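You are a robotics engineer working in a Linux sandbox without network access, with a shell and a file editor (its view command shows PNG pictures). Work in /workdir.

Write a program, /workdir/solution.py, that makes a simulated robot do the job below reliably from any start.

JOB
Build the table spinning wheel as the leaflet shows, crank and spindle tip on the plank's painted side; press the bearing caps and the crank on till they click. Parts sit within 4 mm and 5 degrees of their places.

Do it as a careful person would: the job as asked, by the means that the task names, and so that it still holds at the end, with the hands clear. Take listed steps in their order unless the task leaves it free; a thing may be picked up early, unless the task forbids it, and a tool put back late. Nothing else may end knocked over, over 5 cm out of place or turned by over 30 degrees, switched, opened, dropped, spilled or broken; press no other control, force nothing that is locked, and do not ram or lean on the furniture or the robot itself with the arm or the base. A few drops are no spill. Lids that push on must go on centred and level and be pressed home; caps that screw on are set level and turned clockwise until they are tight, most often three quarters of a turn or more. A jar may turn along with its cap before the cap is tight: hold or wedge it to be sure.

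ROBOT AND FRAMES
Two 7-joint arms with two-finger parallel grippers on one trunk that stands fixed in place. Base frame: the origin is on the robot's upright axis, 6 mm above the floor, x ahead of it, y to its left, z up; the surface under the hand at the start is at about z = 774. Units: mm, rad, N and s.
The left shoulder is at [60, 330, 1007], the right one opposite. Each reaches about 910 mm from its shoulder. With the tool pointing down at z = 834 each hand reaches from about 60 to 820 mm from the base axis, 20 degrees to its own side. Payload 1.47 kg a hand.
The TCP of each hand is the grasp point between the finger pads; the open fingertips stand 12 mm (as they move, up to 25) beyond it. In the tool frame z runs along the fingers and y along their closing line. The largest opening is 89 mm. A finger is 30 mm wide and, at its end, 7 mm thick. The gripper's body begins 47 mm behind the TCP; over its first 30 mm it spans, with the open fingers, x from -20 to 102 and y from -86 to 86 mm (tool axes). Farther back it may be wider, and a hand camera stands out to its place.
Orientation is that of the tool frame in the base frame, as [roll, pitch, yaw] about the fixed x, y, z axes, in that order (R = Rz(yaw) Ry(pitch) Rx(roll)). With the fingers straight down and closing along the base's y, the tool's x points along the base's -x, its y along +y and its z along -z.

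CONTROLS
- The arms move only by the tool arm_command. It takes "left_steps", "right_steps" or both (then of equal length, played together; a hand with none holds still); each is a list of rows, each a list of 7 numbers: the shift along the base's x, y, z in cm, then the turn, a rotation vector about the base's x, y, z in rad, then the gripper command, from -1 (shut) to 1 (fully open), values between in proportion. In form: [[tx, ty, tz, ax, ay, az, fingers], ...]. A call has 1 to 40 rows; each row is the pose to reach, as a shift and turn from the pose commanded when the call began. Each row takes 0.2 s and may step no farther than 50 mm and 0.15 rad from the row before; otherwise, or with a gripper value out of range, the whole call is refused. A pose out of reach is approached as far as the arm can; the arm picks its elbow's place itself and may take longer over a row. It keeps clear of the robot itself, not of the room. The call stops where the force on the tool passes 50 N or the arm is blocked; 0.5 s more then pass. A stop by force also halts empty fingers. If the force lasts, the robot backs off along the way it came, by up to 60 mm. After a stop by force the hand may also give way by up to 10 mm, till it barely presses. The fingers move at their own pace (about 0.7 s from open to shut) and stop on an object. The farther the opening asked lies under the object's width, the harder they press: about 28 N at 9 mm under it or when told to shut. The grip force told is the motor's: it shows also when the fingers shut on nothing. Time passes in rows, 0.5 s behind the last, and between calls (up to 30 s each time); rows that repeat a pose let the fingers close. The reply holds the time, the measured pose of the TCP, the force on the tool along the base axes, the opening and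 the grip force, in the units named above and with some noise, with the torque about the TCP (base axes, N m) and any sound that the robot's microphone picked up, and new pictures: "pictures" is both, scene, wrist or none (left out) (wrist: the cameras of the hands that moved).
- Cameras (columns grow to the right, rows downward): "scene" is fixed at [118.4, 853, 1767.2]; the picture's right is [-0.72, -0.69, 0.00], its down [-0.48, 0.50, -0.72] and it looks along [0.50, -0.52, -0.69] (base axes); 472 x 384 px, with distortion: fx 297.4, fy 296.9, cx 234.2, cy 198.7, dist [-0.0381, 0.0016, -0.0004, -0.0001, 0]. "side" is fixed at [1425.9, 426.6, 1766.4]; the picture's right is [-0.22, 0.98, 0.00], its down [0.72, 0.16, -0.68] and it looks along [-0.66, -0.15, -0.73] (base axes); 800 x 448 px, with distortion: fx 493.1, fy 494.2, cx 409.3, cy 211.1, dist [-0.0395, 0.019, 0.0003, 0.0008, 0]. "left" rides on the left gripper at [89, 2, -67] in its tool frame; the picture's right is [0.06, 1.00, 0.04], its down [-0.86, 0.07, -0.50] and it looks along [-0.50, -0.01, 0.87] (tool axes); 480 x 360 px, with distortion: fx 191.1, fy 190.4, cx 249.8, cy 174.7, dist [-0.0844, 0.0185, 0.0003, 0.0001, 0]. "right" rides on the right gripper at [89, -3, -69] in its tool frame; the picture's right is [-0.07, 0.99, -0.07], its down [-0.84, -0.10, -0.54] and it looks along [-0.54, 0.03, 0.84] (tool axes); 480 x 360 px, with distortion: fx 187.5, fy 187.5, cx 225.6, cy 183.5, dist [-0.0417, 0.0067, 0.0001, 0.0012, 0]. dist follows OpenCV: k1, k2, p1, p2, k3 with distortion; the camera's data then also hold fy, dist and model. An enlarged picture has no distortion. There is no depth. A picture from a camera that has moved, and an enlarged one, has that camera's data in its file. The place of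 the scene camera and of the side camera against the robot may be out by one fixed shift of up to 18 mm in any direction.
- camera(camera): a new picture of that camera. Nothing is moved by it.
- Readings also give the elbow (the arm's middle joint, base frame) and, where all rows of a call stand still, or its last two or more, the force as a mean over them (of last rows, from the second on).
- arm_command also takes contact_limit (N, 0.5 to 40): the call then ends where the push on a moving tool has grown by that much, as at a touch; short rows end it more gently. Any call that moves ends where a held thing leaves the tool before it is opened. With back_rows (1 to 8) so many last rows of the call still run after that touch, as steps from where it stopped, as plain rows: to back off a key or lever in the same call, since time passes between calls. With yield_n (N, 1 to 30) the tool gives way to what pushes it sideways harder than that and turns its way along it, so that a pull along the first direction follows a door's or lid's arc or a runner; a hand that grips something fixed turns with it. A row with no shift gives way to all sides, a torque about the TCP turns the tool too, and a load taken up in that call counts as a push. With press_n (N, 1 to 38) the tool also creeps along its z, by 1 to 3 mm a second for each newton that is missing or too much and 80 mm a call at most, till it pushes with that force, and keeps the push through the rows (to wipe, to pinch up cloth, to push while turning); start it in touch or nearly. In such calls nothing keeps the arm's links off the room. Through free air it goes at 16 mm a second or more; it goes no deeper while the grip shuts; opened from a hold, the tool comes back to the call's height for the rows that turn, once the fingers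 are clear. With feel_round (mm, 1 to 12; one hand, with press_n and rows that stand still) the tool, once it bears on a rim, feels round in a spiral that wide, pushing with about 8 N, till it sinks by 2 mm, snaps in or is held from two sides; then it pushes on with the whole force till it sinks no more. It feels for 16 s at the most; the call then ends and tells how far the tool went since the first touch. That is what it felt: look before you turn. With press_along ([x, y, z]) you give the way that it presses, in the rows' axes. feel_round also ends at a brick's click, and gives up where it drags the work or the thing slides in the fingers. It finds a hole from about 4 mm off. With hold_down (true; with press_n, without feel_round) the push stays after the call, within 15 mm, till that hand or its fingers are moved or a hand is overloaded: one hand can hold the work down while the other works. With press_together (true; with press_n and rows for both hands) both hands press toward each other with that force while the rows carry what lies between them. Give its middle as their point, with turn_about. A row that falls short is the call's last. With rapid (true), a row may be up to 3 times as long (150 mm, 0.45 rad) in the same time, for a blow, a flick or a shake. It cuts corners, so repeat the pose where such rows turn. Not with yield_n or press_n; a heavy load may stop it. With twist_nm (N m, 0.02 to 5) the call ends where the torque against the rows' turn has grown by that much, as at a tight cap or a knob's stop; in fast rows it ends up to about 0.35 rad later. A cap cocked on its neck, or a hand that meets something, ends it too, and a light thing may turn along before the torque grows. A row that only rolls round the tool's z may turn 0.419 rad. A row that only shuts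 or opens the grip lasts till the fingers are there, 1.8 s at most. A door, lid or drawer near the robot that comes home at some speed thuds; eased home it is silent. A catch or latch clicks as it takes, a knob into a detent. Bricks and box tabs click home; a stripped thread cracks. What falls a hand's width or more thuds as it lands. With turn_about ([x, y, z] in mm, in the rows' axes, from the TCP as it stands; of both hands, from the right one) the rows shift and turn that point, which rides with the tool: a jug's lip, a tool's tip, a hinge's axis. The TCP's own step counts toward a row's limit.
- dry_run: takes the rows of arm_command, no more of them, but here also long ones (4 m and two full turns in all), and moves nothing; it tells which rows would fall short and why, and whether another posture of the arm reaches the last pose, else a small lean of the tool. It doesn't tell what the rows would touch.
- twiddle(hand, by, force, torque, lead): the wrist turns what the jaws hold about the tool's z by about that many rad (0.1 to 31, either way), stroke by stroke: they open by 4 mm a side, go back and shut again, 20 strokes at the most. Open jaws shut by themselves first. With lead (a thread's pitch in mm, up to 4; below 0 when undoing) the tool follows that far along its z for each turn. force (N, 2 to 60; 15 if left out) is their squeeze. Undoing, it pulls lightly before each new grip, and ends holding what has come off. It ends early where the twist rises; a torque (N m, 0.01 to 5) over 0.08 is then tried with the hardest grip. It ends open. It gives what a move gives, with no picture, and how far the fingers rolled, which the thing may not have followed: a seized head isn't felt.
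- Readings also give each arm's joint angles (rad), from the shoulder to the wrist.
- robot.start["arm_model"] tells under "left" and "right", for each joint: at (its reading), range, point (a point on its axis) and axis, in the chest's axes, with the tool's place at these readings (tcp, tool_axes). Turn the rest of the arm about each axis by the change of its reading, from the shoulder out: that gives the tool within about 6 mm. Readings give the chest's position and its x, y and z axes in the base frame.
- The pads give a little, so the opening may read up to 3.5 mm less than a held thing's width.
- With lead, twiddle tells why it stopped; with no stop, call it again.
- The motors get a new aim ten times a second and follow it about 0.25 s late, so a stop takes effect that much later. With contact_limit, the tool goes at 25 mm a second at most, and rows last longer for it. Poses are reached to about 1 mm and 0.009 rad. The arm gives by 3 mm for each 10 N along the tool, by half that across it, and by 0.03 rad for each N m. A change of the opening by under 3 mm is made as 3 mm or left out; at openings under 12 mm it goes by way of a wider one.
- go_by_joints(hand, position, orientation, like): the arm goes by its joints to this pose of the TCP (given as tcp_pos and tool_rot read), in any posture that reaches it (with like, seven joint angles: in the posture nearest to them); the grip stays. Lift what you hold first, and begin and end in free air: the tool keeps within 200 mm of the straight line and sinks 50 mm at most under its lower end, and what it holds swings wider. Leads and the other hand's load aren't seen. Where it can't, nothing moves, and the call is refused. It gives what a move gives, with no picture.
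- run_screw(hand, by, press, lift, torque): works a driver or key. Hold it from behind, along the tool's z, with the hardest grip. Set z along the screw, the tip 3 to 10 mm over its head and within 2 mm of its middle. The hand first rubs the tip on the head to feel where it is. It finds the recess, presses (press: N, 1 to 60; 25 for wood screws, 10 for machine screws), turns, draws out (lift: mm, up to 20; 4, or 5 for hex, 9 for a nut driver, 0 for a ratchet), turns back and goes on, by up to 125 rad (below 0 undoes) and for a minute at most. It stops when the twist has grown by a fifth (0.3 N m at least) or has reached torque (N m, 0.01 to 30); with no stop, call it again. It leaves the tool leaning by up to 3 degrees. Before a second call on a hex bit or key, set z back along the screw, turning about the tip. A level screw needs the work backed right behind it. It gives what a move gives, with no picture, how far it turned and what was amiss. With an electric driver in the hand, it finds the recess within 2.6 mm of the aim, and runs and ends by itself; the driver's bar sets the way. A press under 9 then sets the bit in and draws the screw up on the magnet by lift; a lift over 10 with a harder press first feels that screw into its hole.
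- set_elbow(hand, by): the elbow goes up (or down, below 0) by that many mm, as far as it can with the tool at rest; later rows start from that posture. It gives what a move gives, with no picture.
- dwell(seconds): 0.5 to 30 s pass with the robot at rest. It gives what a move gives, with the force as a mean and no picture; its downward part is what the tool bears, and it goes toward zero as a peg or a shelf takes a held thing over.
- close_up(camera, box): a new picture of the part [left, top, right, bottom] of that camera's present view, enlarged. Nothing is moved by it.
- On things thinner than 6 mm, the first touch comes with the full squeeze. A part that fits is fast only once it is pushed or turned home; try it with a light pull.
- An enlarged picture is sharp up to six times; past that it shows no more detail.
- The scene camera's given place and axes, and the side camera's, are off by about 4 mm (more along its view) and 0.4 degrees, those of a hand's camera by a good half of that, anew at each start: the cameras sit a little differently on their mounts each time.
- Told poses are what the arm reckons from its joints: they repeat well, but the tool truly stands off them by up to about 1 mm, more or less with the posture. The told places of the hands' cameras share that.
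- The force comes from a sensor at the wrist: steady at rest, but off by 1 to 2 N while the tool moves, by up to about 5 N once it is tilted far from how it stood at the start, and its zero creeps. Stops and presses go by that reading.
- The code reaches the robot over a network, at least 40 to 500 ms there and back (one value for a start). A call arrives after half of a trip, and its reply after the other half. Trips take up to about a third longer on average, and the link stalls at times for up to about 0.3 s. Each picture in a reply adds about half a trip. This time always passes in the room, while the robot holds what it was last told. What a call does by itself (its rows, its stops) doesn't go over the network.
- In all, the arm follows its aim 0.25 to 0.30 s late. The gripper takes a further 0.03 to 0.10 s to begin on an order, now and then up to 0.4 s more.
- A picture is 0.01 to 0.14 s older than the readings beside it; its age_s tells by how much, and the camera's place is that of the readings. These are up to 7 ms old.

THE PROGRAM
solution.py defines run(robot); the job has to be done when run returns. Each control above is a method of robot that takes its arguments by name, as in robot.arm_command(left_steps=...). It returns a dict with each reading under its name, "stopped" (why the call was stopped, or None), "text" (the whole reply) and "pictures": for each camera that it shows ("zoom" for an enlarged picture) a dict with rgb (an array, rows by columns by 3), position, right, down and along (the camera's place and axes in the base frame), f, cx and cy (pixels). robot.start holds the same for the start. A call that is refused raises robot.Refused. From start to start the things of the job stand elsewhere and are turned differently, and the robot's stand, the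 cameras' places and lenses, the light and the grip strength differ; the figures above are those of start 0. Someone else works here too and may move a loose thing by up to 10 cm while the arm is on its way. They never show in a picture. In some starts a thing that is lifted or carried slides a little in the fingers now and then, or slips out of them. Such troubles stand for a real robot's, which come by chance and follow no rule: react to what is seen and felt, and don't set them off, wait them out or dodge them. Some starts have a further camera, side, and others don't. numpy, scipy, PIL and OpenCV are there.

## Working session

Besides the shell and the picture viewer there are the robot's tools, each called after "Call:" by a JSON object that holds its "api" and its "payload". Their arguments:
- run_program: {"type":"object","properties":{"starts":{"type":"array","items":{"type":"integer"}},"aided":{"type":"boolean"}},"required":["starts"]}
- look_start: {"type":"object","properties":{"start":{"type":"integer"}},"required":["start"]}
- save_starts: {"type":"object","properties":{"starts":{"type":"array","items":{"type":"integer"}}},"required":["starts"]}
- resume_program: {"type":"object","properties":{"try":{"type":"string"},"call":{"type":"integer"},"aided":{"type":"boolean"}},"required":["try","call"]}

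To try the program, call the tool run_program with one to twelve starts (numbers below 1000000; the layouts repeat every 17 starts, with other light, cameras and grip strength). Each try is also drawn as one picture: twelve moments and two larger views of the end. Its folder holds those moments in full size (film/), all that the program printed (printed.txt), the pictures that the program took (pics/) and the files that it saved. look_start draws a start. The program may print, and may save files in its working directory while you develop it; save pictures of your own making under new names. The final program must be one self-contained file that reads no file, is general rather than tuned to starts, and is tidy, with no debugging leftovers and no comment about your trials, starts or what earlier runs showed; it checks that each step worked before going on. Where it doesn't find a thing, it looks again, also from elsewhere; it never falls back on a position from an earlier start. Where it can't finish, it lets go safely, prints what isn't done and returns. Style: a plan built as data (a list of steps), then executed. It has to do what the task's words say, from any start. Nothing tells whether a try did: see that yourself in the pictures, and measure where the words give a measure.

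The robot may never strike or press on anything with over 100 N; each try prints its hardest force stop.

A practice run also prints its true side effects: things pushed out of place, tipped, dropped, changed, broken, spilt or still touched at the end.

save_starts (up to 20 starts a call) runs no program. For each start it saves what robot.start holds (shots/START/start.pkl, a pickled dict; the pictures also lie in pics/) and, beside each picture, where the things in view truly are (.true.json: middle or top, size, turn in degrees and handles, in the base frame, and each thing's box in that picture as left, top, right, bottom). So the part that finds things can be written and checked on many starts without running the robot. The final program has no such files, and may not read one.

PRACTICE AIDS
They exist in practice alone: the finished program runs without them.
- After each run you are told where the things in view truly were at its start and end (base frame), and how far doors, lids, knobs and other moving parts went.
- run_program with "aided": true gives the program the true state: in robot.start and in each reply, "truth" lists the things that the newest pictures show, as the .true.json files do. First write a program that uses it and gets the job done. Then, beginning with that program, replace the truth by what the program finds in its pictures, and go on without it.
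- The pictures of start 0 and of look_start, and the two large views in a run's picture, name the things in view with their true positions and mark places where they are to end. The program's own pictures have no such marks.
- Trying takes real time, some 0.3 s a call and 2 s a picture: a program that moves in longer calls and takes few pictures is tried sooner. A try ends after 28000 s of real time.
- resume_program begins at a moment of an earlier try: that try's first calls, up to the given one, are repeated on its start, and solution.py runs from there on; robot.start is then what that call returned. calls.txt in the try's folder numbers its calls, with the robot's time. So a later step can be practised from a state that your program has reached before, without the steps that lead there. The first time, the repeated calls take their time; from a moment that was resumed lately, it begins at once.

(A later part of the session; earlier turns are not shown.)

```bash
cd /workdir && cat src/d_*.py src/e_*.py src/f_*.py
```

```text
# ---------------------------------------------------------------------------- seeing

DIRECTIONS = 12
Fit = namedtuple("Fit", "pose support seen information")


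def camera_pose(picture):
    axes = np.column_stack([picture["right"], picture["down"], picture["along"]])
    return pose(rot(rotvec(axes)), picture["position"])


def ramp(value, low, high):
    return np.clip((value - low) / (high - low), 0, 1)


def colour_likeness(rgb):
    """For each of COLOURS, how well each pixel agrees with it (0 to 1)."""
    hue, saturation, value = cv2.split(cv2.cvtColor(rgb, cv2.COLOR_RGB2HSV))

    def band(low, high, soft):
        off = abs((hue - (low + high) / 2 + 180) % 360 - 180) - (high - low) / 2
        return ramp(off, soft, 0)

    lit = ramp(value, 0.06, 0.14)
    return [lit * like for like in (
        band(22, 46, 8) * ramp(saturation, 0.05, 0.15),
        band(5, 30, 10) * ramp(saturation, 0.2, 0.45),
        band(-25, 12, 10) * ramp(saturation, 0.35, 0.55),
        band(75, 185, 25) * ramp(saturation, 0.1, 0.25),
        band(200, 255, 20) * ramp(saturation, 0.2, 0.35),
        ramp(saturation, 0.6, 0.4) * ramp(value, 0.15, 0.35),
        band(39, 60, 8) * ramp(saturation, 0.35, 0.55))]


class View:
    """An enlarged picture of a hand camera, with the camera's corrected pose."""

    def __init__(self, picture, correction, balance):
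        self.told = camera_pose(picture)
        self.pose = self.told @ correction
        self.f = picture["f"]
        self.centre = np.array([picture["cx"], picture["cy"]]) - 0.5
        self.rgb = np.asarray(picture["rgb"], np.float32) / 255
        self.size = np.array(self.rgb.shape[1::-1])
        self.lab = cv2.GaussianBlur(cv2.cvtColor(self.rgb, cv2.COLOR_RGB2Lab), (0, 0), 0.8)
        self.balance = balance
        self.cached_cues = {}

    @property
    def eye(self):
        return self.pose[:3, 3]

    def local(self, points):
        return (points - self.eye) @ self.pose[:3, :3]

    def project(self, points):
        local = self.local(points)
        return local[..., :2] / np.maximum(local[..., 2:], 1) * self.f + self.centre

    def pixel_size(self, points):
        return np.maximum(self.local(points)[..., 2], 1) / self.f

    def frames(self, points):
        pixels = self.project(points)
        return ((pixels > 2) & (pixels < self.size - 3)).all(-1)

    def on_level(self, pixels, z):
        rays = np.column_stack([(pixels - self.centre) / self.f, np.ones(len(pixels))]) @ self.pose[:3, :3].T
        return self.eye + rays * ((z - self.eye[2]) / np.minimum(rays[:, 2:], -1e-3))

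    def unhidden(self, points, blockers):
        """Which points of the first blocker show in the picture."""
        keep = self.frames(points)
        for k, (shape, frame) in enumerate(blockers):
            back = inv(frame)
            keep[keep] = ~shape.hides(apply(back, points[keep]), apply(back, self.eye), -1 if k else -0.25)
        return keep

    def edges(self, shape, frame, blockers, most=None):
        """The visible edge points, their normals in the picture, and which way along them is brighter."""
        rows = thinned(shape.edges(apply(inv(frame), self.eye)), most)
        rows = rows[self.unhidden(apply(frame, rows[:, :3]), [(shape, frame), *blockers])]
        points = apply(frame, rows[:, :3])
        pixels = self.project(points)
        along = self.project(points + rows[:, 3:6] @ frame[:3, :3].T) - pixels
        normals = unit(along)[:, ::-1] * [1, -1]
        bright = np.sign(dot(self.project(points + rows[:, 6:] @ frame[:3, :3].T) - pixels, normals))
        keep = norm(along, axis=1) * self.pixel_size(points) > 0.25
        return points[keep], normals[keep], bright[keep]

    def skin(self, shape, frame, blockers, most=None):
        rows = thinned(shape.skin, most)
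        points = apply(frame, rows[:, :3])
        keep = self.unhidden(points, [(shape, frame), *blockers])
        return points[keep], rows[keep, 3].astype(int)

    def match(self, points, normals, bright, reach):
        """How far along its normal (mm) each point's edge shows, and how clearly (0 to 1)."""
        size = self.pixel_size(points)
        width = np.maximum(reach / size, 1.2)[:, None]
        half = int(min(np.median(width) * 1.5, 30)) + 3
        offsets = np.arange(-half, half + 1.0)
        line = self.project(points)[:, None] + normals[:, None] * offsets[:, None]
        aside = (normals[:, ::-1] * [1, -1])[:, None]
        profile = sum(cv2.remap(self.lab, (line + aside * k).astype(np.float32), None, cv2.INTER_LINEAR,
                                borderMode=cv2.BORDER_REPLICATE) for k in (-2, -0.7, 0.7, 2)) / 4
        change = profile[:, 2:] - profile[:, :-2]
        strength = norm(change, axis=2)
        before, here, after = strength[:, :-2], strength[:, 1:-1], strength[:, 2:]
        peak = (here >= before) & (here > after) & (change[:, 1:-1, 0] * bright[:, None] >= 0)
        where = offsets[2:-2] + 0.5 * (before - after) / np.minimum(before - 2 * here + after, -1e-6) * peak
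        clarity = peak * here ** 2 / (here ** 2 + 3.5 ** 2) * (abs(where) < 1.5 * width)
        best = np.arange(len(points)), (clarity * here ** 0.3 * np.exp(-(where / width) ** 2)).argmax(1)
        return where[best] * size, clarity[best]

    def cues(self, shrink):
        """Maps of the shrunk picture: an edge in each direction, then the likeness to each colour."""
        if shrink not in self.cached_cues:
            rgb = cv2.resize(self.rgb, None, fx=1 / shrink, fy=1 / shrink, interpolation=cv2.INTER_AREA)
            lab = cv2.GaussianBlur(cv2.cvtColor(rgb, cv2.COLOR_RGB2Lab), (0, 0), 0.6)
            gx, gy = (cv2.Scharr(lab, -1, *order) / 16 for order in ((1, 0), (0, 1)))
            xx, xy, yy = dot(gx, gx), dot(gx, gy), dot(gy, gy)
            total = xx + yy + 1e-6
            maps = []
            for c, s, _ in circle(2 * DIRECTIONS)[:DIRECTIONS]:
                share = (xx * c * c + 2 * xy * c * s + yy * s * s) / total
                edge = cv2.dilate(share ** 6 * total / (total + 5.0 ** 2), np.ones((2, 2)))
                maps.append(cv2.blur(edge, (2, 2), anchor=(0, 0)))
            maps = np.pad(np.array(maps + colour_likeness(rgb * np.float32(self.balance))), ((0, 0), (1, 1), (1, 1)))
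            self.cached_cues[shrink] = (maps * 255).astype(np.uint8)
        return self.cached_cues[shrink]

    def likeness(self, shape, frame, shifts, step, blockers):
        """How well the picture agrees with the shape at each shift of its pose (0 to 1)."""
        shrink = max(1.0, round(2 * 0.6 * step / self.pixel_size(apply(frame, shape.middle))) / 2)
        cues = self.cues(shrink)
        moves = (shifts @ self.pose[:3, :3]).astype(np.float32)
        centre = ((self.centre + 0.5) / shrink + 1).astype(np.float32)

        def mean_cue(points, channels):
            if len(points) < 6:
                return np.zeros(len(shifts))
            local = self.local(points).astype(np.float32)
            gain = np.float32(self.f / shrink) / np.maximum(local[:, 2:] + moves[:, 2], 1)
            u, v = (np.clip((local[:, k, None] + moves[:, k]) * gain + centre[k], 0, cues.shape[2 - k] - 1)
                    .astype(np.int32) for k in (0, 1))
            index = (channels.astype(np.int32)[:, None] * cues.shape[1] + v) * cues.shape[2] + u
            return cues.take(index).sum(0, dtype=np.int32) / (255 * (len(points) + 2))

        points, normals, _ = self.edges(shape, frame, blockers, 200)
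        directions = np.rint(np.arctan2(normals[:, 1], normals[:, 0]) * DIRECTIONS / PI) % DIRECTIONS
        spots, colours = self.skin(shape, frame, blockers, 80)
        return mean_cue(points, directions) * (0.3 + 0.7 * mean_cue(spots, DIRECTIONS + colours))


def thinned(rows, most):
    if most is None or len(rows) <= most:
        return rows
    return rows[(np.arange(most) * 0.6180339887 % 1 * len(rows)).astype(int)]


def fit(shape, start, sights, slack, axes=np.eye(3), pivot=None, reaches=(3, 2, 1.2, 0.8, 0.6)):
    """Moves a pose till the shape's edges lie on those of the pictures.

    sights are pairs of a view and what may hide the shape in it. slack is how far the start may
    be off: three shifts along the axes, then three turns round them at the pivot.
    """
    pivot = shape.middle if pivot is None else pivot
    frame = start.copy()
    whiten = np.kron(np.eye(2), axes.T) / np.asarray(slack, float)[:, None]
    for reach in reaches:
        centre = apply(frame, pivot)
        rows = []
        for view, blockers in sights:
            points, normals, bright = view.edges(shape, frame, blockers)
            if len(points):
                slopes = (view.project(points) - view.centre) / view.f
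                push = np.column_stack([normals, -dot(normals, slopes)]) @ view.pose[:3, :3].T
                rows.append(np.column_stack([push, np.cross(points - centre, push), view.pixel_size(points),
                                             *view.match(points, normals, bright, reach)]))
        if not rows:
            return Fit(start, 0.0, 0, np.zeros((6, 6)))
        rows = np.vstack(rows)
        jacobian, (size, gap, clarity) = rows[:, :6], rows[:, 6:].T
        drift = whiten @ np.r_[centre - apply(start, pivot), rotvec(frame @ inv(start))]
        move = np.zeros(6)
        for tolerance in (1.5, 0.8, 0.5, 0.4):
            miss = (gap - jacobian @ move) / (tolerance * np.maximum(reach, 1.5 * size))
            weighted = jacobian.T * (clarity / (1 + miss ** 2) ** 2 / (0.5 ** 2 + size ** 2))
            move = np.linalg.solve(weighted @ jacobian + whiten.T @ whiten, weighted @ gap - whiten.T @ drift)
        frame = shifted(turned(frame, rot(move[3:]), centre), move[:3])
    support = np.mean(clarity * (abs(gap - jacobian @ move) < np.maximum(0.5, size)))
    return Fit(frame, support, len(rows), weighted @ jacobian)


# ---------------------------------------------------------------------------- the gripper

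FULL_OPENING = 89.0
LEAST_GAP = 1.5


def fingertip(opening):
    """How far the fingertips stand beyond the TCP; they swing on links 55 mm long."""
    return np.sqrt(55 ** 2 - (opening / 2 - 8.9) ** 2) - 30


def gripper_boxes(opening):
    """The hand as boxes (x range, y range, z range) in the tool frame; the first twelve are the fingers."""
    tip, pad = fingertip(opening), opening / 2
    finger = [((-15, 15), (pad, pad + 7), (tip - 38, tip)),
              ((-8, 8), (pad + 7, pad + 14), (tip - 50, tip - 8)),
              ((-15, 15), (pad + 4, pad + 19), (tip - 53, tip - 38)),
              ((-15, 15), (pad + 6, pad + 28), (tip - 62, tip - 49)),
              ((-12, 12), (pad + 8, pad + 49 - opening / 13), (tip - 85, tip - 58)),
              ((-15, 15), (10, max(pad + 8, 26)), (-50, tip - 50))]
    boxes = [(xs, sorted(side * y for y in ys), zs) for xs, ys, zs in finger for side in (-1, 1)]
    return np.array(boxes + [((-21, 21), (-50, 50), (-75, -47)),
                             ((-29, 29), (-51, 51), (-105, -75)),
                             ((-38, 38), (-51, 51), (-150, -105)),
                             ((-56, -29), (-18, 18), (-118, -78)),
                             ((78, 112), (-17, 17), (-96, -59)),
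                             ((38, 85), (-8, 8), (-125, -85)),
                             ((-46, 46), (-46, 46), (-290, -150))], np.float32)


@lru_cache(None)
def gripper_shape(opening):
    """What the hand hides from its own camera."""
    shape = Shape()
    for box in gripper_boxes(opening)[:13]:
        shape.solid(grid(*(box + [-1.8, 1.8])))
    return shape


@lru_cache(None)
def gripper_points(opening):
    points = []
    for box in gripper_boxes(opening):
        spacing = 8 if box[2, 1] > -40 else 15
        inside = grid(*[np.linspace(low, high, int((high - low) / spacing) + 2) for low, high in box])
        points.append(inside[np.isclose(inside[:, :, None], box).any((1, 2))])
    return np.vstack(points)


def gripper_gap(tool, opening, cloud):
    """The distance from the hand to the nearest of the points, up to 20 mm."""
    local = ((cloud - tool[:3, 3]) @ tool[:3, :3]).astype(np.float32)
    local = local[(abs(local - [28, 0, -130]) < [104, opening / 2 + 70, 175]).all(1)]
    boxes = gripper_boxes(opening)
    outside = np.maximum(abs(local[:, None] - boxes.mean(2)) - np.ptp(boxes, axis=2) / 2, 0)
    return float(np.sqrt(np.einsum("pbk,pbk->pb", outside, outside).min(initial=400)))


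def passing_gap(tools, opening, cloud):
    """How near the hand comes to the points on straight ways through the poses."""
    points = np.vstack([apply(tool, gripper_points(opening)) for tool in tools])
    cloud = cloud[((cloud > points.min(0) - 20) & (cloud < points.max(0) + 20)).all(1)]
    least = gripper_gap(tools[0], opening, cloud)
    for a, b in zip(tools, tools[1:]):
        count = int(np.ceil(norm((b - a)[:3, 3]) / 12))
        for k in range(count):
            if least < LEAST_GAP:
                return least
            least = min(least, gripper_gap(part_way(a, b, (k + 1) / count), opening, cloud))
    return least


# ---------------------------------------------------------------------------- the arms

UPPER_ARM, ELBOW_OFFSET, FOREARM, FOREARM_OFFSET, WRIST_OFFSET, HAND_LENGTH = 293, 52.5, 342.5, 77.5, 76, 246.8
LONGEST_STRETCH = 636
LINK_RADIUS = 56
DOWN = np.diag([1.0, -1.0, -1.0])
Posture = namedtuple("Posture", "stretch bend twist roll radial wrist elbow")


class Trouble(Exception):
    """Something did not go as planned; the step may be tried again."""


class Arm:
    """One arm with its gripper and camera. All arms share the newest readings."""

    def __init__(self, robot, name, readings):
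        self.robot, self.name, self.readings = robot, name, readings
        self.side = 1 if name == "left" else -1
        self.shoulder = np.add(readings["chest position"], robot.start["arm_model"][name]["point"][0])
        self.lens = robot.start["pictures"].get(name) or robot.camera(camera=name)["pictures"][name]
        self.mount = inv(self.pose) @ camera_pose(self.lens)
        self.correction, self.balance = np.eye(4), np.ones(3)
        self.asked_opening = self.opening
        self.rest = pose(rot(Z * 0.6 * self.side) @ DOWN, self.shoulder + [410, 310 * self.side, 120])
        self.load, self.way_back, self.heard_click = None, [], False

    def reading(self, what):
        return np.array(self.readings[f"{self.name}_{what}"], float)

    @property
    def pose(self):
        return pose(Rotation.from_euler("xyz", self.reading("tool_rot")).as_matrix(), self.reading("tcp_pos"))

    @property
    def opening(self):
        return float(self.reading("gripper_width"))

    @property
    def parked(self):
        return norm((self.pose - self.rest)[:3, 3]) < 30

    @property
    def force(self):
        return self.reading("ft_force")

    @property
    def body(self):
        """Points on the hand and on what it holds, in the tool frame."""
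        hand = gripper_points(round(max(self.opening, self.asked_opening)))
        return np.vstack([hand, apply(self.load.offset, thinned(self.load.part.shape.cloud, 1500))]) if self.load else hand

    def posture(self, tools):
        """The arm's posture, elbow up, for one tool pose or many."""
        x, z, position = (tools[..., :3, k] for k in (0, 2, 3))
        upper, fore = np.hypot(UPPER_ARM, ELBOW_OFFSET), np.hypot(FOREARM, FOREARM_OFFSET)
        flange = position - HAND_LENGTH * z - self.shoulder
        forearm = unit(flange * [1, 1, 0])
        for _ in range(7):
            radial = unit(forearm - dot(forearm, z)[..., None] * z)
            wrist = flange - WRIST_OFFSET * radial
            stretch, out = norm(wrist, axis=-1), unit(wrist * [1, 1, 0])
            corner = np.arccos(np.clip((fore ** 2 + stretch ** 2 - upper ** 2) / (2 * fore * stretch), -1, 1))
            slope = (angle(wrist, Z) + corner)[..., None]
            lean = slope + np.arctan2(FOREARM_OFFSET, FOREARM)
            forearm = out * np.sin(lean) + Z * np.cos(lean)
        elbow = wrist - fore * (out * np.sin(slope) + Z * np.cos(slope))
        roll = np.arctan2(dot(np.cross(radial, x), z), dot(radial, x))
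        twist = angle(np.cross(forearm, z), np.cross(Z, out))
        return Posture(stretch, angle(forearm, z), twist, roll, radial, wrist + self.shoulder, elbow + self.shoulder)

    def strain(self, tools, leeway=0):
        """A cost for awkward postures; infinite where the pose is out of reach."""
        posture = self.posture(tools)
        out = norm((posture.wrist - self.shoulder)[..., :2], axis=-1)
        cost = (0.1 * abs(posture.roll) + 3 * np.maximum(abs(posture.roll) - 2.6, 0)
                + 0.02 * np.maximum(posture.stretch - 600, 0) + 2 * np.maximum(0.7 - posture.bend, 0)
                + 0.005 * np.maximum(280 - out, 0))
        reached = ((posture.stretch < LONGEST_STRETCH + 5 * leeway) & (posture.twist < 1.6 + 0.3 * leeway)
                   & (posture.bend > 0.35 - 0.15 * leeway) & (posture.bend < 2.8)
                   & (out > 210 - 30 * leeway) & (posture.wrist[..., 0] > 180 - 20 * leeway))
        return np.where(reached, cost, np.inf)

    def eased(self, tools, pivots):
        """The poses, leant about the pivots toward the shoulder where the arm would be overstretched."""
        for _ in range(2):
            posture = self.posture(tools)
            axis = np.cross(unit(posture.wrist - self.shoulder), posture.wrist + WRIST_OFFSET * posture.radial - pivots)
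            by = np.clip((posture.stretch - LONGEST_STRETCH) / np.maximum(norm(axis, axis=-1), 100), 0, 0.12)
            turn, tools = rot(unit(axis) * by[..., None]), shifted(tools, -pivots)
            tools[..., :3, :] = turn @ tools[..., :3, :]
            tools = shifted(tools, pivots)
        return tools

    def links(self, tools):
        """Points along the middle of the wrist and the forearm."""
        posture = self.posture(tools)
        flange = posture.wrist + WRIST_OFFSET * posture.radial
        return np.concatenate([np.linspace(flange, posture.wrist, 3, axis=-2),
                               np.linspace(posture.wrist, posture.elbow, 10, axis=-2)], axis=-2)

    def spine(self, tools):
        """Points along the middle of the whole arm, and in its camera."""
        hand = np.vstack([np.outer(np.linspace(-250, 0, 6), Z), self.mount[:3, 3]])
        return np.concatenate([carried(tools, hand), self.links(tools)], axis=-2)

    def cloud(self, tool, body):
        """Points on the whole arm, with the tool at that pose."""
        ball = np.vstack([circle(16) * np.cos(up) + Z * np.sin(up) for up in np.linspace(-1.2, 1.2, 7)])
        return np.vstack([apply(tool, body), *(centre + ball * LINK_RADIUS for centre in self.links(tool))])

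    def sweep(self, stations):
        """Closely spaced poses through four stations, with the wrist rolling the way its joint allows."""
        rolls = self.posture(np.array(stations)).roll
        wound = -self.side * self.reading("joint angles")[6]
        rolls = np.r_[np.unwrap([wound, *rolls[:2]])[1:], np.unwrap(rolls[:1:-1])[::-1]]
        path = [stations[0][None]]
        for a, b, roll_a, roll_b in zip(stations, stations[1:], rolls, rolls[1:]):
            distance = norm((b - a)[:3, 3])
            count = int(max(distance / 12, (abs(roll_b - roll_a) + 2 * angle(a[:3, 2], b[:3, 2])) / 0.07)) + 1
            share = np.arange(1, count + 1) / count
            tools = a + (b - a) * share[:, None, None]
            z = tools[:, :3, 2] = unit(tools[:, :3, 2])
            roll, radial = (roll_a + (roll_b - roll_a) * share)[:, None], self.posture(tools).radial
            tools[:, :3, 0] = radial * np.cos(roll) + np.cross(z, radial) * np.sin(roll)
            tools[:, :3, 1] = np.cross(z, tools[:, :3, 0])
            path.append(tools)
        return np.concatenate(path)

    def steps(self, rows):
        """Rows of shift (mm) and turn from the commanded pose, as the robot takes them."""
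        fingers = float(np.clip(2 * self.asked_opening / FULL_OPENING - 1, -1, 1))
        return {f"{self.name}_steps": [[*(np.array(row) / [10, 10, 10, 1, 1, 1]).tolist(), fingers] for row in rows]}

    def command(self, rows, **options):
        return self.digest(self.robot.arm_command(**self.steps(rows), **options))

    def digest(self, reply):
        self.readings.update(reply)
        self.heard_click |= bool(re.search(r"heard:.*(snap|click)", reply["text"]))
        if self.load and self.opening < 0.4 * self.load.width:
            raise Trouble(f"the {self.load.part.kind.name} left the fingers")
        return reply

    def follow(self, path, pace=35.0, turn_pace=0.13):
        """Moves through the poses in free air, by at most so much a row."""
        path = np.array([self.pose, *path])
        moves = np.array([motion(a, b) for a, b in zip(path, path[1:])])
        lengths = np.maximum(norm(moves[:, :3], axis=1) / pace, norm(moves[:, 3:], axis=1) / turn_pace)
        marks = np.r_[0, np.cumsum(lengths + 1e-9)]
        ease = min(0.5, marks[-1] / 3)
        stops = np.r_[np.linspace(ease, marks[-1] - ease, int(marks[-1] - 2 * ease) + 2), marks[-1]]
        poses = []
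        for place in np.interp(stops, marks, np.arange(len(marks))):
            k = min(int(place), len(moves) - 1)
            poses.append(part_way(path[k], path[k + 1], place - k))
        base = path[0]
        for first in range(0, len(poses), 40):
            chunk = poses[first:first + 40]
            reply = self.command([motion(base, tool) for tool in chunk])
            base = chunk[-1]
            if reply["stopped"]:
                raise Trouble(reply["stopped"])
            if "out of reach" in reply["text"]:
                raise Trouble(f"the {self.name} arm fell short")

    def nudge(self, shift, turn=(0, 0, 0), pace=20.0, **options):
        count = min(40, int(max(norm(shift) / pace, norm(turn) / 0.1)) + 1)
        return self.command(np.outer(np.arange(1, count + 1) / count, np.r_[shift, turn]), **options)

    def settle(self, target, point=(0, 0, 0)):
        """Goes to a pose nearby and corrects it till the given point of the tool frame is right."""
        for _ in range(3):
            if (norm(apply(target, point) - apply(self.pose, point)) < 0.3
                    and norm(rotvec(target @ inv(self.pose))) < 0.008):
                return
            self.follow([target], pace=15)

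    def grip(self, opening):
        self.asked_opening = min(opening, FULL_OPENING)
        return self.command(np.zeros((2, 6)))

    def unwind(self):
        """Brings the elbow back over the line from shoulder to wrist; only in free air."""
        posture, joints = self.posture(self.pose), self.reading("joint angles")
        out = unit((posture.wrist - self.shoulder) * [1, 1, 0])
        upper = posture.elbow - self.shoulder
        like = [-self.side * np.arctan2(out[1], out[0]),
                np.arctan2(upper @ out, upper[2]) - np.arctan2(ELBOW_OFFSET, UPPER_ARM),
                0, joints[3], 0, posture.bend, -self.side * np.clip(posture.roll, -2.9, 2.9)]
        self.digest(self.robot.go_by_joints(hand=self.name, position=self.reading("tcp_pos").tolist(),
                                            orientation=self.reading("tool_rot").tolist(),
                                            like=[float(joint) for joint in like]))

    def look(self, points, margin=6.0):
        """An enlarged picture that takes in the points and so many mm round them."""
        camera, lens = self.pose @ self.mount @ self.correction, self.lens
        local = apply(inv(camera), np.atleast_2d(points))
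        local = np.vstack([local + way * margin for way in circle(4)])
        slopes = np.clip(local[:, :2] / np.maximum(local[:, 2:], 10), -1.4, 1.4)
        squared = dot(slopes, slopes)[:, None]
        k1, k2 = lens.get("dist", (0, 0))[:2]
        pixels = slopes * (1 + k1 * squared + k2 * squared ** 2) * lens["f"] + [lens["cx"], lens["cy"]]
        size = np.array(lens["rgb"].shape[1::-1])
        low, high = np.clip(pixels.min(0), 0, size), np.clip(pixels.max(0), 0, size)
        half = size / 2 * max(((high - low) / size).max(), 1 / 6)
        middle = np.clip((low + high) / 2, half, size - half)
        box = np.rint(np.r_[middle - half, middle + half]).astype(int).tolist()
        return View(self.robot.close_up(camera=self.name, box=box)["pictures"]["zoom"], self.correction, self.balance)

    def viewpoints(self, target, distance):
        """Tool poses from which the camera has the target in its free field at that distance."""
        choices = grid(np.arange(24) * PI / 12, np.arange(-0.8, 0.5, 0.2), (-0.35, 0, 0.35), (-0.45, -0.1))
        tools = np.tile(np.eye(4), (len(choices), 1, 1))
        tools[:, :3, :3] = Rotation.from_euler("ZYX", choices[:, :3]).as_matrix() @ DOWN
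        seen_at = apply(self.mount, unit(np.outer(choices[:, 3], Y) + Z) * distance)
        tools[:, :3, 3] = target - np.einsum("nij,nj->ni", tools[:, :3, :3], seen_at)
        return tools[np.isfinite(self.strain(tools))]
```

```bash
cd /workdir && cat src/g_*.py src/h_*.py 
```

```text
# ---------------------------------------------------------------------------- finding things

SOCKETS = np.array([(x, y, 0.0) for x, y in (*TALL_SOCKETS, *SHORT_SOCKETS, DISTAFF_HOLE)])
BOARD_COLOUR = np.array([0.75, 0.63, 0.42])


def white_balance(view, board_points):
    """The gains that give the board its usual colour."""
    columns, rows = np.rint(view.project(board_points[view.frames(board_points)])).astype(int).T
    return BOARD_COLOUR / np.median(view.rgb[rows, columns], axis=0)


def plan_view(view, image, centre, half, cell):
    """The image as seen straight from above on the level of centre, and the place of each cell."""
    steps = np.arange(-half, half, cell)
    places = (grid(steps, steps, [0]) + centre).reshape(len(steps), len(steps), 3)
    pixels = view.project(places).astype(np.float32)
    return cv2.remap(image, pixels, None, cv2.INTER_LINEAR, borderMode=cv2.BORDER_REPLICATE), places


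def spot_plank(view, centre, scale):
    """A rough pose of the plank from its five dark sockets in bright frames, or None."""
    light, places = plan_view(view, np.ascontiguousarray(view.lab[..., 0]), centre, 450, 1.5)
    frames = cv2.dilate(light, np.ones((6, 6)))
    around = np.sort([np.roll(frames, np.rint(way[:2] * 7).astype(int), (0, 1)) for way in circle(8)], axis=0)[1]
    hole = cv2.GaussianBlur(light, (0, 0), 2.2)
    contrast = cv2.GaussianBlur((around - hole) / (around + 15), (0, 0), 1)
    peaks = np.argwhere((contrast == cv2.dilate(contrast, np.ones((11, 11)))) & (contrast > 0.2))
    peaks = peaks[np.argsort(-contrast[tuple(peaks.T)])[:60]]
    spots, pattern = places[tuple(peaks.T)] @ [1, 1j, 0], SOCKETS @ [1, 1j, 0] * scale
    best, found = 3.5, None
    for a, b in itertools.permutations(spots, 2):
        gain = (b - a) / (pattern[3] - pattern[0])
        if 0.85 < abs(gain) < 1.15:
            matched = spots[abs((a + gain * (pattern - pattern[0]))[:, None] - spots).argmin(1)]
            gain, origin = np.polyfit(pattern, matched, 1)
            miss = abs(gain * pattern + origin - matched).max()
            if miss < best:
                position = view.eye + ([origin.real, origin.imag, centre[2]] - view.eye) / abs(gain)
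                best, found = miss, pose(rot(Z * np.angle(gain)), position)
    return found


Sighting = namedtuple("Sighting", "arm camera plank scale information")


def calibrate(sightings, arms, felt_heights=()):
    """The plank's pose and size and the cameras' true seats, from views of the plank and touches on it."""
    arm_noise = np.diag([0.3, 0.3, 0.3, 0.0007, 0.0007, 0.0007]) ** 2
    whiteners = [inv(np.linalg.cholesky(inv(seen.information) + arm_noise)) for seen in sightings]

    def unpack(x):
        seats = {arm: pose(rot(seat[3:]), seat[:3]) for arm, seat in zip(arms, x[5:].reshape(-1, 6))}
        return pose(rot(Z * x[3]), x[:3]), x[4], seats

    def misses(x):
        plank, scale, seats = unpack(x)
        rows = [x[5:] / ([4, 4, 8, 0.006, 0.006, 0.006] * len(arms)), [(scale - USUAL_SCALE) / 0.03],
                np.subtract(felt_heights, plank[2, 3]) / 0.4]
        for seen, whiten in zip(sightings, whiteners):
            found = seen.camera @ seats[seen.arm] @ scaled(seen.plank, scale / seen.scale)
            rows.append(whiten @ np.r_[(found - plank)[:3, 3], rotvec(found @ inv(plank))])
        return np.concatenate(rows)

    last = sightings[-1].camera @ sightings[-1].plank
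    start = np.r_[last[:3, 3], heading(last), sightings[-1].scale, np.zeros(6 * len(arms))]
    solution = least_squares(misses, start, x_scale="jac")
    return *unpack(solution.x), abs(solution.fun).max()


def resting(shape, down):
    """The shape's pose when it rests on z = 0 with that direction down."""
    rotation = swing(down, -Z)
    return pose(rotation, [*(rotation @ -shape.middle)[:2], -(shape.corners @ rotation[2]).min()])


def headings(frame, turns, count):
    """The pose turned about the vertical in so many steps, but for those that look alike."""
    span = 2 * PI / (turns if abs(frame[2, 2]) > 0.99 else 1)
    count = max(1, round(count * span / (2 * PI))) if span > 1 else 1
    return [pose(rot(Z * span * k / count)) @ frame for k in range(count)]


def search(shape, turns, rests, spots, sights, step, most=5):
    """The likeliest distinct poses of a shape that rests in one of these ways on one of the spots."""
    found = []
    tiles = np.unique(spots // (40 * step), axis=0, return_inverse=True)[1].ravel()
    frames = [frame for rest in rests for frame in
              headings(rest, turns, 3.5 * norm(apply(rest, shape.corners)[:, :2], axis=1).max() / step)]
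    for tile in (spots[tiles == k] for k in np.unique(tiles)):
        middle = tile.mean(0)
        for frame in frames:
            scores = np.mean([np.sqrt(view.likeness(shape, shifted(frame, middle), tile - middle, step, []))
                              for view, _ in sights], axis=0)
            found.append((scores.max(), shifted(frame, tile[scores.argmax()])))
    distinct = []
    for _, frame in sorted(found, key=lambda entry: -entry[0]):
        if len(distinct) < most and all(norm(apply(frame - other, shape.corners), axis=1).max() > 4 * step
                                        for other in distinct):
            distinct.append(frame)
    return distinct


def agreement(shape, result, sights):
    """How well a fitted shape's edges and colours agree with the pictures (0 to 1)."""
    likes = [np.zeros(1)]
    for view, blockers in sights:
        spots, colours = view.skin(shape, result.pose, blockers, 300)
        columns, rows = np.rint(view.project(spots) + 1).astype(int).T
        likes.append(view.cues(1.0)[DIRECTIONS + colours, rows, columns] / 255)
    colour = np.concatenate(likes).mean() if len(shape.skin) else 1
    return result.support * min(1, result.seen / 30) * (0.3 + 0.7 * colour)


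def refit(shape, frame, sights, slack, axes=np.eye(3), pivot=None):
    """The pose and agreement of a shape that may have slid and turned a little in the plane of the first two axes."""
    pivot = shape.middle if pivot is None else pivot
    shifts = grid(np.arange(-12, 13), np.arange(-12, 13), [0]) @ axes.T
    pitch = min(0.08, 2 / norm(shape.corners - pivot, axis=1).max())
    starts = [turned(frame, rot(axes[:, 2] * pitch * k), apply(frame, pivot)) for k in range(-7, 8)]
    scores = np.array([sum(view.likeness(shape, start, shifts, 1.3, blockers) for view, blockers in sights)
                       for start in starts])
    start, shift = np.unravel_index(scores.argmax(), scores.shape)
    stayed, moved = (fit(shape, start, sights, slack, axes, pivot, (2.5, 2, 1.5, 1, 0.8, 0.6))
                     for start in (frame, shifted(starts[start], shifts[shift])))
    best = moved if agreement(shape, moved, sights) > 1.1 * agreement(shape, stayed, sights) else stayed
    return best.pose, agreement(shape, best, sights)


# ---------------------------------------------------------------------------- the bench and the ways over it

TABLE_HEIGHT = 774.0
CELL, MAP_CORNER, MAP_CELLS = 4.0, np.array([-100, -1100]), (350, 550)
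LOW_CLUTTER, SIDE_CLUTTER, TALLEST_PART, BACK_CLUTTER = 80, 110, 220, 330
BACK_SLOPE = 1.8


@dataclass(eq=False)
class Thing:
    shape: Shape
    pose: np.ndarray
    kind: Kind = None

    @property
    def middle(self):
        return apply(self.pose, self.shape.middle)

    @property
    def corners(self):
        return apply(self.pose, self.shape.corners)

    @property
    def cloud(self):
        return apply(self.pose, self.shape.cloud)


@dataclass
class Load:
    part: Thing
    offset: np.ndarray  # the part's pose in the tool frame
    width: float
    bias: float = None  # how much farther off than it is the camera sees it


def cells(points):
    index = np.clip(np.rint((points[..., :2] - MAP_CORNER) / CELL).astype(int), 0, np.subtract(MAP_CELLS, 1))
    return index[..., 0], index[..., 1]


def footprint(points):
    outline = cv2.convexHull(np.stack(cells(points)[::-1], 1).astype(np.int32))
    return cv2.fillConvexPoly(np.zeros(MAP_CELLS, np.uint8), outline, 1)


class Bench:
    """All that is known to stand on the table."""

    def __init__(self):
        self.table, self.scale, self.surveyed = TABLE_HEIGHT, USUAL_SCALE, False
        self.plank, self.boards, self.cradles, self.holes, self.parts = None, [], [], [], []

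    @property
    def supports(self):
        return [self.plank, *self.boards] if self.plank else []

    def levels(self):
        """A height map of the table, the plank and the boards."""
        levels = np.full(MAP_CELLS, self.table, np.float32)
        for support in self.supports:
            levels[footprint(support.corners) > 0] = support.pose[2, 3]
        return levels

    def ground(self):
        """The levels, and round the work a bank that covers whatever else may stand there."""
        x = (MAP_CORNER[0] + CELL * np.indices(MAP_CELLS)[0]).astype(np.float32)
        if not self.surveyed:
            return self.table + np.clip(BACK_SLOPE * (x - 720), TALLEST_PART, BACK_CLUTTER)
        corners = np.vstack([support.corners for support in self.supports])
        work = footprint(np.vstack([corners, corners * [0, 1, 1]]))
        outside = cv2.distanceTransform(1 - work, cv2.DIST_L2, 5) * CELL
        back = min(board.corners[:, 0].max() for board in self.boards)
        bank = np.minimum(BACK_SLOPE * outside + 10 * (outside > 0),
                          np.clip(BACK_SLOPE * (x - back + 30), SIDE_CLUTTER, BACK_CLUTTER))
        return np.maximum(cv2.dilate(self.levels(), np.ones((3, 3))), self.table + bank).astype(np.float32)


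class Obstacles:
    """The bench as it stands now, without one part and with further points, for planning moves."""

    def __init__(self, bench, without=None, further=np.zeros((0, 3))):
        self.bench, self.ground = bench, bench.ground()
        self.parts = [part for part in bench.parts if part is not without]
        clouds = [thing.cloud for thing in self.parts + bench.cradles]
        clouds += [support.cloud[support.shape.cloud[:, 2] > 1] for support in bench.supports]
        self.cloud = np.vstack([further, *clouds])
        self.tops = {0: np.maximum(self.ground, bench.table + LOW_CLUTTER)}
        np.maximum.at(self.tops[0], cells(self.cloud), self.cloud[:, 2])

    def rise(self, points, margin):
        if margin not in self.tops:
            disc = cv2.getStructuringElement(cv2.MORPH_ELLIPSE, (2 * round(margin / CELL) + 1,) * 2)
            self.tops[margin] = cv2.dilate(self.tops[0], disc) + margin
        return (self.tops[margin][cells(points)] - points[..., 2]).max(-1, initial=0)

    def lifted(self, arm, tools, margin, body=None):
        """The poses, raised till the hand, its load and the forearm keep that margin over everything."""
        body = arm.body if body is None else body
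        for _ in range(2):
            points = carried(tools, body)
            rise = np.multiply.outer(np.maximum(self.rise(points, margin), self.rise(arm.links(tools), LINK_RADIUS)), Z)
            lowest = np.take_along_axis(points, points[..., 2:].argmin(-2)[..., None], -2)[..., 0, :]
            tools = arm.eased(shifted(tools, rise), lowest + rise)
        return tools

    def hidden_share(self, points, eye):
        hidden = np.zeros(len(points), bool)
        for part in self.parts:
            hidden |= part.shape.hides(apply(inv(part.pose), points), apply(inv(part.pose), eye), -1)
        return hidden.mean()

    def route(self, arm, goal):
        """Poses that lead from over the hand's place to over the goal, or None."""
        ends = [self.lifted(arm, end, 8) for end in (arm.pose, goal)]
        for margin, radius in itertools.product((24, 12), (np.inf, 640, 560, 480)):
            outs = [(end[:3, 3] - arm.shoulder) * [1, 1, 0] for end in ends]
            drawn_in = [shifted(end, -unit(out) * max(norm(out) - radius, 0)) for end, out in zip(ends, outs)]
            path = self.lifted(arm, arm.sweep([ends[0], *drawn_in, ends[1]]), margin)
            z = path[:, 2, 3]
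            z[:] = np.minimum(np.maximum.accumulate(z), np.maximum.accumulate(z[::-1])[::-1])
            path = arm.eased(path, path[:, :3, 3])
            if np.isfinite(arm.strain(path, leeway=1)).all():
                return [*path, ends[1]]
        return None
```

```bash
cd /workdir && cat src/i_*.py src/j_*.py 
```

```text
# ---------------------------------------------------------------------------- choosing grips

STEEPEST_LEAN = 1.35
GOOD_ENOUGH, SET_DOWN_COST, HANDOVER_COST = 4.0, 2.0, 3.0
MEETING_SPOTS = (440, 310), (500, 310)
STEP_ASIDE = 130
Holds = namedtuple("Holds", "tools openings costs")
Leg = namedtuple("Leg", "arm hold opening start end")
Carry = namedtuple("Carry", "cost legs")


@lru_cache(None)
def all_holds(kind, scale):
    """Every pose of the tool on a part of this kind, with the opening to come with and a cost."""
    rows, cloud = [], thinned(kind.shape(scale).cloud, 800)
    for grip in kind.grips:
        width = grip.width * scale
        for flip, turn, (depth, shallow), aside in itertools.product(
                (1, -1), np.arange(24) * PI / 12, ((19, 0), (12, 0.1), (6, 0.5)), (0, -8, 8)):
            y = grip.closing * flip
            z = rot(grip.closing * turn) @ (X if grip.closing[2] else Z)
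            rotation = np.column_stack([np.cross(y, z), y, z])
            tool = pose(rotation, grip.point * scale - rotation @ [aside, 0, fingertip(width) - depth])
            if gripper_gap(tool, width + 4, cloud) > 0:
                rows.append((tool, round(width + 2 * kind.play), grip.cost + shallow + 0.05 * abs(aside)))
    return Holds(*map(np.array, zip(*rows)))


def pushes():
    """Poses of the tool in which the shut fingers push along z on the origin: end on, side on or with an edge."""
    rows = []
    for k in range(-6, 7):
        rotation = rot(Y * k * PI / 12)
        touching = [-15 * np.sign(k), 0, fingertip(0) - 8 * (abs(k) == 6)]
        rows.append((pose(rotation, -rotation @ touching), 0, 0 if k % 6 == 0 else 0.6 + abs(np.sin(k * PI / 6))))
    return Holds(*map(np.array, zip(*rows)))


def drawn_back(tool):
    return shifted(tool, -45 * tool[:3, 2])


def outside(tool):
    """The pose from which the open fingers can rise: drawn back if one of them lies under the other."""
    return drawn_back(tool) if abs(tool[2, 1]) > 0.17 else tool


class Station:
    """Equivalent poses of a part, and what it costs each arm to take it or leave it there with each hold.

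    The costs are lower bounds till confirm has looked for collisions.
    """

    def __init__(self, obstacles, arms, cloud, frames, holds, entry=0 * Z):
        self.obstacles, self.arms, self.cloud, self.frames, self.holds, self.entry = obstacles, arms, cloud, frames, holds, entry
        tools = self.tools()
        lean = angle(tools[..., :3, 2], -Z)
        usable = lean < STEEPEST_LEAN
        for opening in np.unique(holds.openings):
            chosen = usable & (holds.openings == opening)[:, None]
            corners = carried(tools[chosen], np.vstack([grid(*box) for box in gripper_boxes(opening)]))
            usable[chosen] = self.over_ground(corners)
        tools = tools[usable]
        lever = norm((tools[:, :3, 3] - apply(frames[0], cloud.mean(0)))[:, :2], axis=1)
        self.costs = np.full((len(arms), *lean.shape), np.inf, np.float32)
        for costs, arm in zip(self.costs, arms):
            strain = np.maximum(arm.strain(tools), arm.strain(shifted(tools, entry), 1) if entry.any() else 0)
            costs[usable] = strain + 0.8 * lean[usable] ** 2 + abs(tools[:, 2, 1]) + 0.01 * lever
        self.costs += holds.costs[:, None] / 2
        self.confirmed = np.zeros(self.costs.shape, bool)

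    def tools(self):
        return self.frames @ self.holds.tools[:, None]

    @cached_property
    def least(self):
        return self.costs.min(2)

    def over_ground(self, points):
        return (points[..., 2] - self.obstacles.ground[cells(points)]).min(-1) > LEAST_GAP

    def surcharge(self, arm, hold, frame):
        obstacles, tool, opening = self.obstacles, frame @ self.holds.tools[hold], self.holds.openings[hold]
        own, hand = apply(frame, self.cloud), gripper_points(opening)
        if (not self.over_ground(apply(tool, hand)) or obstacles.rise(arm.links(tool), LINK_RADIUS)
                or passing_gap([tool], opening, obstacles.cloud) < LEAST_GAP):
            return np.inf
        free, entered = outside(tool), shifted(tool, self.entry)
        if passing_gap([tool, free, shifted(free, Z * (np.ptp(own[:, 2]) + 12))], opening, own) < LEAST_GAP:
            return np.inf
        body = np.vstack([hand, apply(inv(tool), thinned(own, 1500))])
        ways = [[tool, turn_off, obstacles.lifted(arm, turn_off, 16, body)] for turn_off in (entered, free)]
        gap = min(passing_gap(way, opening, obstacles.cloud) for way in ways)
        if gap < LEAST_GAP:
            return np.inf
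        hidden = obstacles.hidden_share(thinned(own, 40), (tool @ arm.mount)[:3, 3])
        overhead = max(arm.strain(way[2], 1) for way in ways)
        return 3 / gap - 0.15 + 1.5 * hidden + max(overhead - arm.strain(tool), 0)

    def confirm(self, hand, hold):
        """Whether the least cost of this hand and hold was final; it comes nearer to being so."""
        turn = self.costs[hand, hold].argmin()
        if self.confirmed[hand, hold, turn]:
            return True
        self.confirmed[hand, hold, turn] = True
        self.charge(hand, hold, self.surcharge(self.arms[hand], hold, self.frames[turn]))
        return False

    def charge(self, hand, hold, more):
        self.costs[hand, hold, self.costs[hand, hold].argmin()] += more
        self.least[hand, hold] = self.costs[hand, hold].min()

    def frame(self, hand, hold):
        return self.frames[self.costs[hand, hold].argmin()]

    def leg(self, hand, hold, start, end):
        return Leg(self.arms[hand], self.holds.tools[hold], self.holds.openings[hold], start, end)

    def choices(self):
        """The arms and poses of the tool that serve here, the cheapest first."""
        while self.least.min() < np.inf:
            hand, hold = np.unravel_index(self.least.argmin(), self.least.shape)
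            if self.confirm(hand, hold):
                yield self.arms[hand], self.frame(hand, hold) @ self.holds.tools[hold]
                self.charge(hand, hold, np.inf)


def in_one_hand(start, end, limit):
    """The cheapest way under the limit to carry a part between two stations with one grip, or None."""
    while True:
        costs = start.least + end.least
        hand, hold = np.unravel_index(costs.argmin(), costs.shape)
        if not costs[hand, hold] < limit:
            return None
        if end.confirm(hand, hold) and start.confirm(hand, hold):
            return Carry(costs[hand, hold], [end.leg(hand, hold, start.frame(hand, hold), end.frame(hand, hold))])


def parting(arm, tool):
    """The poses by which a hand leaves a handover."""
    return [tool, drawn_back(tool), shifted(drawn_back(tool), Y * arm.side * STEP_ASIDE)]


def hands_pass(frame, legs, gap):
    """Whether each of two hands can come to the part and leave it while the other holds it."""
    return all(passing_gap(parting(one.arm, frame @ one.hold), one.opening,
                           apply(frame @ other.hold, gripper_points(other.opening))) > gap
               for one, other in (legs, legs[::-1]))


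def meeting(table, legs):
    """The pose of a part in which two hands come to it from their own sides, or None."""
    down = unit(sum(leg.hold[:3, 2] for leg in legs))
    across = unit(sum(-leg.arm.side * leg.hold[:3, 2] for leg in legs))
    between_hands = pose(np.column_stack([np.cross(down, across), across, -down]), sum(leg.hold[:3, 3] for leg in legs) / 2)
    frames = np.array([pose(rot(Y * pitch), (x, 0, table + height)) @ inv(between_hands)
                       for pitch in (0, -0.35, -0.7) for x, height in MEETING_SPOTS])
    strain = sum(leg.arm.strain(tools) for leg in legs
                 for tools in np.swapaxes([parting(leg.arm, frame @ leg.hold) for frame in frames], 0, 1))
    frame = frames[strain.argmin()]
    return frame if strain.min() < 3 and hands_pass(frame, legs, 7) else None


def from_hand_to_hand(start, end, limit):
    """The cheapest way under the limit to carry a part between two stations with a handover, or None."""
    best = None
    for giver, taker in ((0, 1), (1, 0)):
        gives = np.flatnonzero(start.least[giver] + end.least[taker].min() + HANDOVER_COST < limit)
        takes = np.flatnonzero(end.least[taker] + start.least[giver].min() + HANDOVER_COST < limit)
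        a, b = start.holds.tools[gives][:, None], end.holds.tools[takes]
        spread = angle(a[..., :3, 2], b[..., :3, 2])
        apart = norm(a @ [0, 0, 10, 1] - b @ [0, 0, 10, 1], axis=-1) + 1e-6
        pairing = np.where((abs(spread - 1.8) < 0.8) & (apart > 34), HANDOVER_COST + (spread - 1.8) ** 2 + 40 / apart, np.inf)
        pairing += (start.holds.costs[gives][:, None] + end.holds.costs[takes]) / 2
        for _ in range(min(3 * pairing.size, 3000)):
            costs = pairing + start.least[giver, gives][:, None] + end.least[taker, takes]
            i, j = np.unravel_index(costs.argmin(), costs.shape)
            if not costs[i, j] < limit:
                break
            if end.confirm(taker, takes[j]) and start.confirm(giver, gives[i]):
                give = start.leg(giver, gives[i], start.frame(giver, gives[i]), None)
                take = end.leg(taker, takes[j], None, end.frame(taker, takes[j]))
                frame = meeting(start.obstacles.bench.table, [give, take])
                pairing[i, j] = np.inf
                if frame is not None:
                    best, limit = Carry(costs[i, j], [give._replace(end=frame), take._replace(start=frame)]), costs[i, j]
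    return best


def in_any_way(start, end, limit):
    return in_one_hand(start, end, limit) or from_hand_to_hand(start, end, limit)


def free_places(obstacles, part, downs):
    """Poses in which the part can be set down on a board or on the plank."""
    bench = obstacles.bench
    holes = np.vstack([*bench.holes, apply(bench.plank.pose, SOCKETS * bench.scale)])
    taken = cKDTree(np.vstack([obstacles.cloud, *(holes + way * 8 for way in circle(8))])[:, :2])
    rests = [frame for down in downs for frame in headings(resting(part.shape, down), part.kind.turns, 12)]
    places = []
    for support in bench.supports:
        half = support.shape.corners.max(0)[:2]
        for spot in grid(*[np.linspace(30 - size, size - 30, int(size / 35) + 1) for size in half], [0]):
            for frame in (shifted(rest, spot) for rest in rests):
                corners = apply(frame, thinned(part.shape.cloud, 80))
                if (abs(corners[:, :2]) < half - 6).all() and taken.query(apply(support.pose, corners)[:, :2])[0].min() > 20:
                    places.append(support.pose @ frame)
    return thinned(np.array(places), 4000 // (part.kind.turns + 15))


def tipped(part, toward, by):
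    """The part's pose when it is tipped over the cheek of its cradle that faces that point."""
    axle, hub = part.pose[:3, 2], part.pose[:3, 3]
    axle = axle * np.sign(axle @ (toward - hub))
    return turned(part.pose, rot(np.cross(Z, axle) * by), hub + axle * part.kind.cradle[2])


def plan_carry(obstacles, arms, part, target, entry):
    """How to carry a part toward the target, and whether that ends there.

    Where no single grip serves, it goes from hand to hand, or is set down on the way to be taken anew.
    """
    kind, holds = part.kind, all_holds(part.kind, part.shape.scale)

    def station(frames, *more):
        return Station(obstacles, arms, part.shape.cloud, np.array(frames), holds, *more)

    start = station([*spun(part.pose, kind.turns), *(tipped(part, 0 * X, by) for by in kind.tips)])
    start.costs[..., kind.turns:] += 14 * np.array(kind.tips)
    end = station(spun(target, kind.turns), entry)
    for place, doing in ((start, "take"), (end, "place")):
        if not any(place.choices()):
            raise Trouble(f"no hand can {doing} the {kind.name}")
    direct = in_one_hand(start, end, np.inf) or Carry(np.inf, [])
    if direct.cost < GOOD_ENOUGH:
        return direct, True
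    best = direct = from_hand_to_hand(start, end, direct.cost) or direct
    for carry, downs in ((in_one_hand, kind.downs[:1]), (in_one_hand, kind.downs[1:2]), (in_any_way, kind.downs[:1])):
        stops = [station(spun(frame, kind.turns)) for frame in free_places(obstacles, part, downs)]
        stops.sort(key=lambda stop: sum(min((stop.least + other.least).min(), 20) for other in (start, end)))
        for stop in stops[:60 if carry is in_one_hand else 8]:
            first = carry(start, stop, best.cost - SET_DOWN_COST - end.least.min() - stop.least.min() - 0.3)
            second = first and carry(stop, end, best.cost - SET_DOWN_COST - first.cost - 0.3)
            if second:
                best = Carry(first.cost + SET_DOWN_COST + second.cost, first.legs)
        if best.legs:
            return best, best is direct
    raise Trouble(f"no grips take the {kind.name} to its place")


def held_station(obstacles, arm, frames, entry=0 * Z):
    """A station for the arm's load, as it is held."""
    load = arm.load
    holds = Holds(inv(load.offset)[None], np.array([round(load.width + 2 * load.part.kind.play)]), np.zeros(1))
    return Station(obstacles, [arm], load.part.shape.cloud, np.array(frames), holds, entry)


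def plan_rest(obstacles, arm):
    """A pose in which the arm can set its load down as it holds it; if need be, one from which it topples."""
    part = arm.load.part
    for down in (*part.kind.downs, arm.load.offset[2, :3]):
        frames = [frame for place in free_places(obstacles, part, [down]) for frame in spun(place, part.kind.turns)]
        for _, tool in held_station(obstacles, arm, frames).choices() if frames else ():
            return tool @ arm.load.offset
    raise Trouble(f"there is no room to set the {part.kind.name} down")


def plan_pushes(obstacles, arms, spot, way):
    """A station for shut fingers that push on the spot along the way."""
    obstacles.cloud = obstacles.cloud[norm(obstacles.cloud - spot, axis=1) > 25]
    return Station(obstacles, arms, Z[None] * 20, spun(pose(swing(Z, way), spot), ROUND), pushes(), -way * 10)


# ---------------------------------------------------------------------------- moving about

TOUCH = 5.0


class Mover:
    """Takes the hands from place to place over the bench."""

    def __init__(self, robot):
        readings = dict(robot.start)
        self.robot, self.bench = robot, Bench()
        self.arms = [Arm(robot, name, readings) for name in ("left", "right")]
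        self.latest = self.arms[0]

    def other(self, arm):
        return self.arms[1 - self.arms.index(arm)]

    def nearest_arm(self, point):
        return min(self.arms, key=lambda arm: norm(point - arm.shoulder))

    def obstacles(self, arm):
        other = self.other(arm)
        return Obstacles(self.bench) if other.parked else Obstacles(self.bench, further=other.cloud(other.pose, other.body))

    def withdraw(self, arm):
        """Takes the hand slowly out the way it came in, and up from among the things."""
        way_back, arm.way_back = arm.way_back, []
        if way_back:
            arm.follow(way_back, pace=12)
        above = self.obstacles(arm).lifted(arm, arm.pose, 8)
        if above[2, 3] > arm.pose[2, 3] + 2:
            arm.follow([above], pace=14)

    def travel(self, arm, goal):
        self.park(self.other(arm))
        self.cross(arm, goal)

    def cross(self, arm, goal):
        """Goes over everything to the goal, the last stretch down by feel."""
        self.withdraw(arm)
        path = self.obstacles(arm).route(arm, goal)
        if path is None:
            raise Trouble(f"the {arm.name} hand has no free way")
        self.latest = arm
        arm.follow(path)
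        self.creep(arm, goal)

    def creep(self, arm, goal):
        by = motion(arm.pose, goal)
        if norm(by[:3]) > 2 and arm.nudge(by[:3], by[3:], contact_limit=TOUCH)["stopped"]:
            raise Trouble(f"the {arm.name} hand met something")

    def park(self, arm):
        if not arm.parked:
            self.cross(arm, arm.rest)
            if abs(arm.reading("joint angles")[2]) > 0.8 and not arm.load:
                arm.unwind()

    def park_both(self):
        for arm in (self.latest, self.other(self.latest)):
            self.park(arm)

    def go_to_see(self, arm, target, distance, preference):
        """Brings the arm's camera to the free viewpoint that costs least by preference(tools, eyes)."""
        self.park(self.other(arm))
        obstacles = self.obstacles(arm)
        tools = [arm.viewpoints(target, distance * farther) for farther in (1, 1.25, 1.6)]
        costs = np.concatenate([np.full(len(ring), float(k)) for k, ring in enumerate(tools)])
        tools = np.concatenate(tools)
        costs += arm.strain(tools) + preference(tools, (tools @ arm.mount)[:, :3, 3])
        for tool in tools[np.argsort(costs)]:
            if obstacles.lifted(arm, tool, 24)[2, 3] < tool[2, 3] + 1 and obstacles.route(arm, tool):
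                return self.cross(arm, tool)
        raise Trouble(f"the {arm.name} camera cannot get a view")
```

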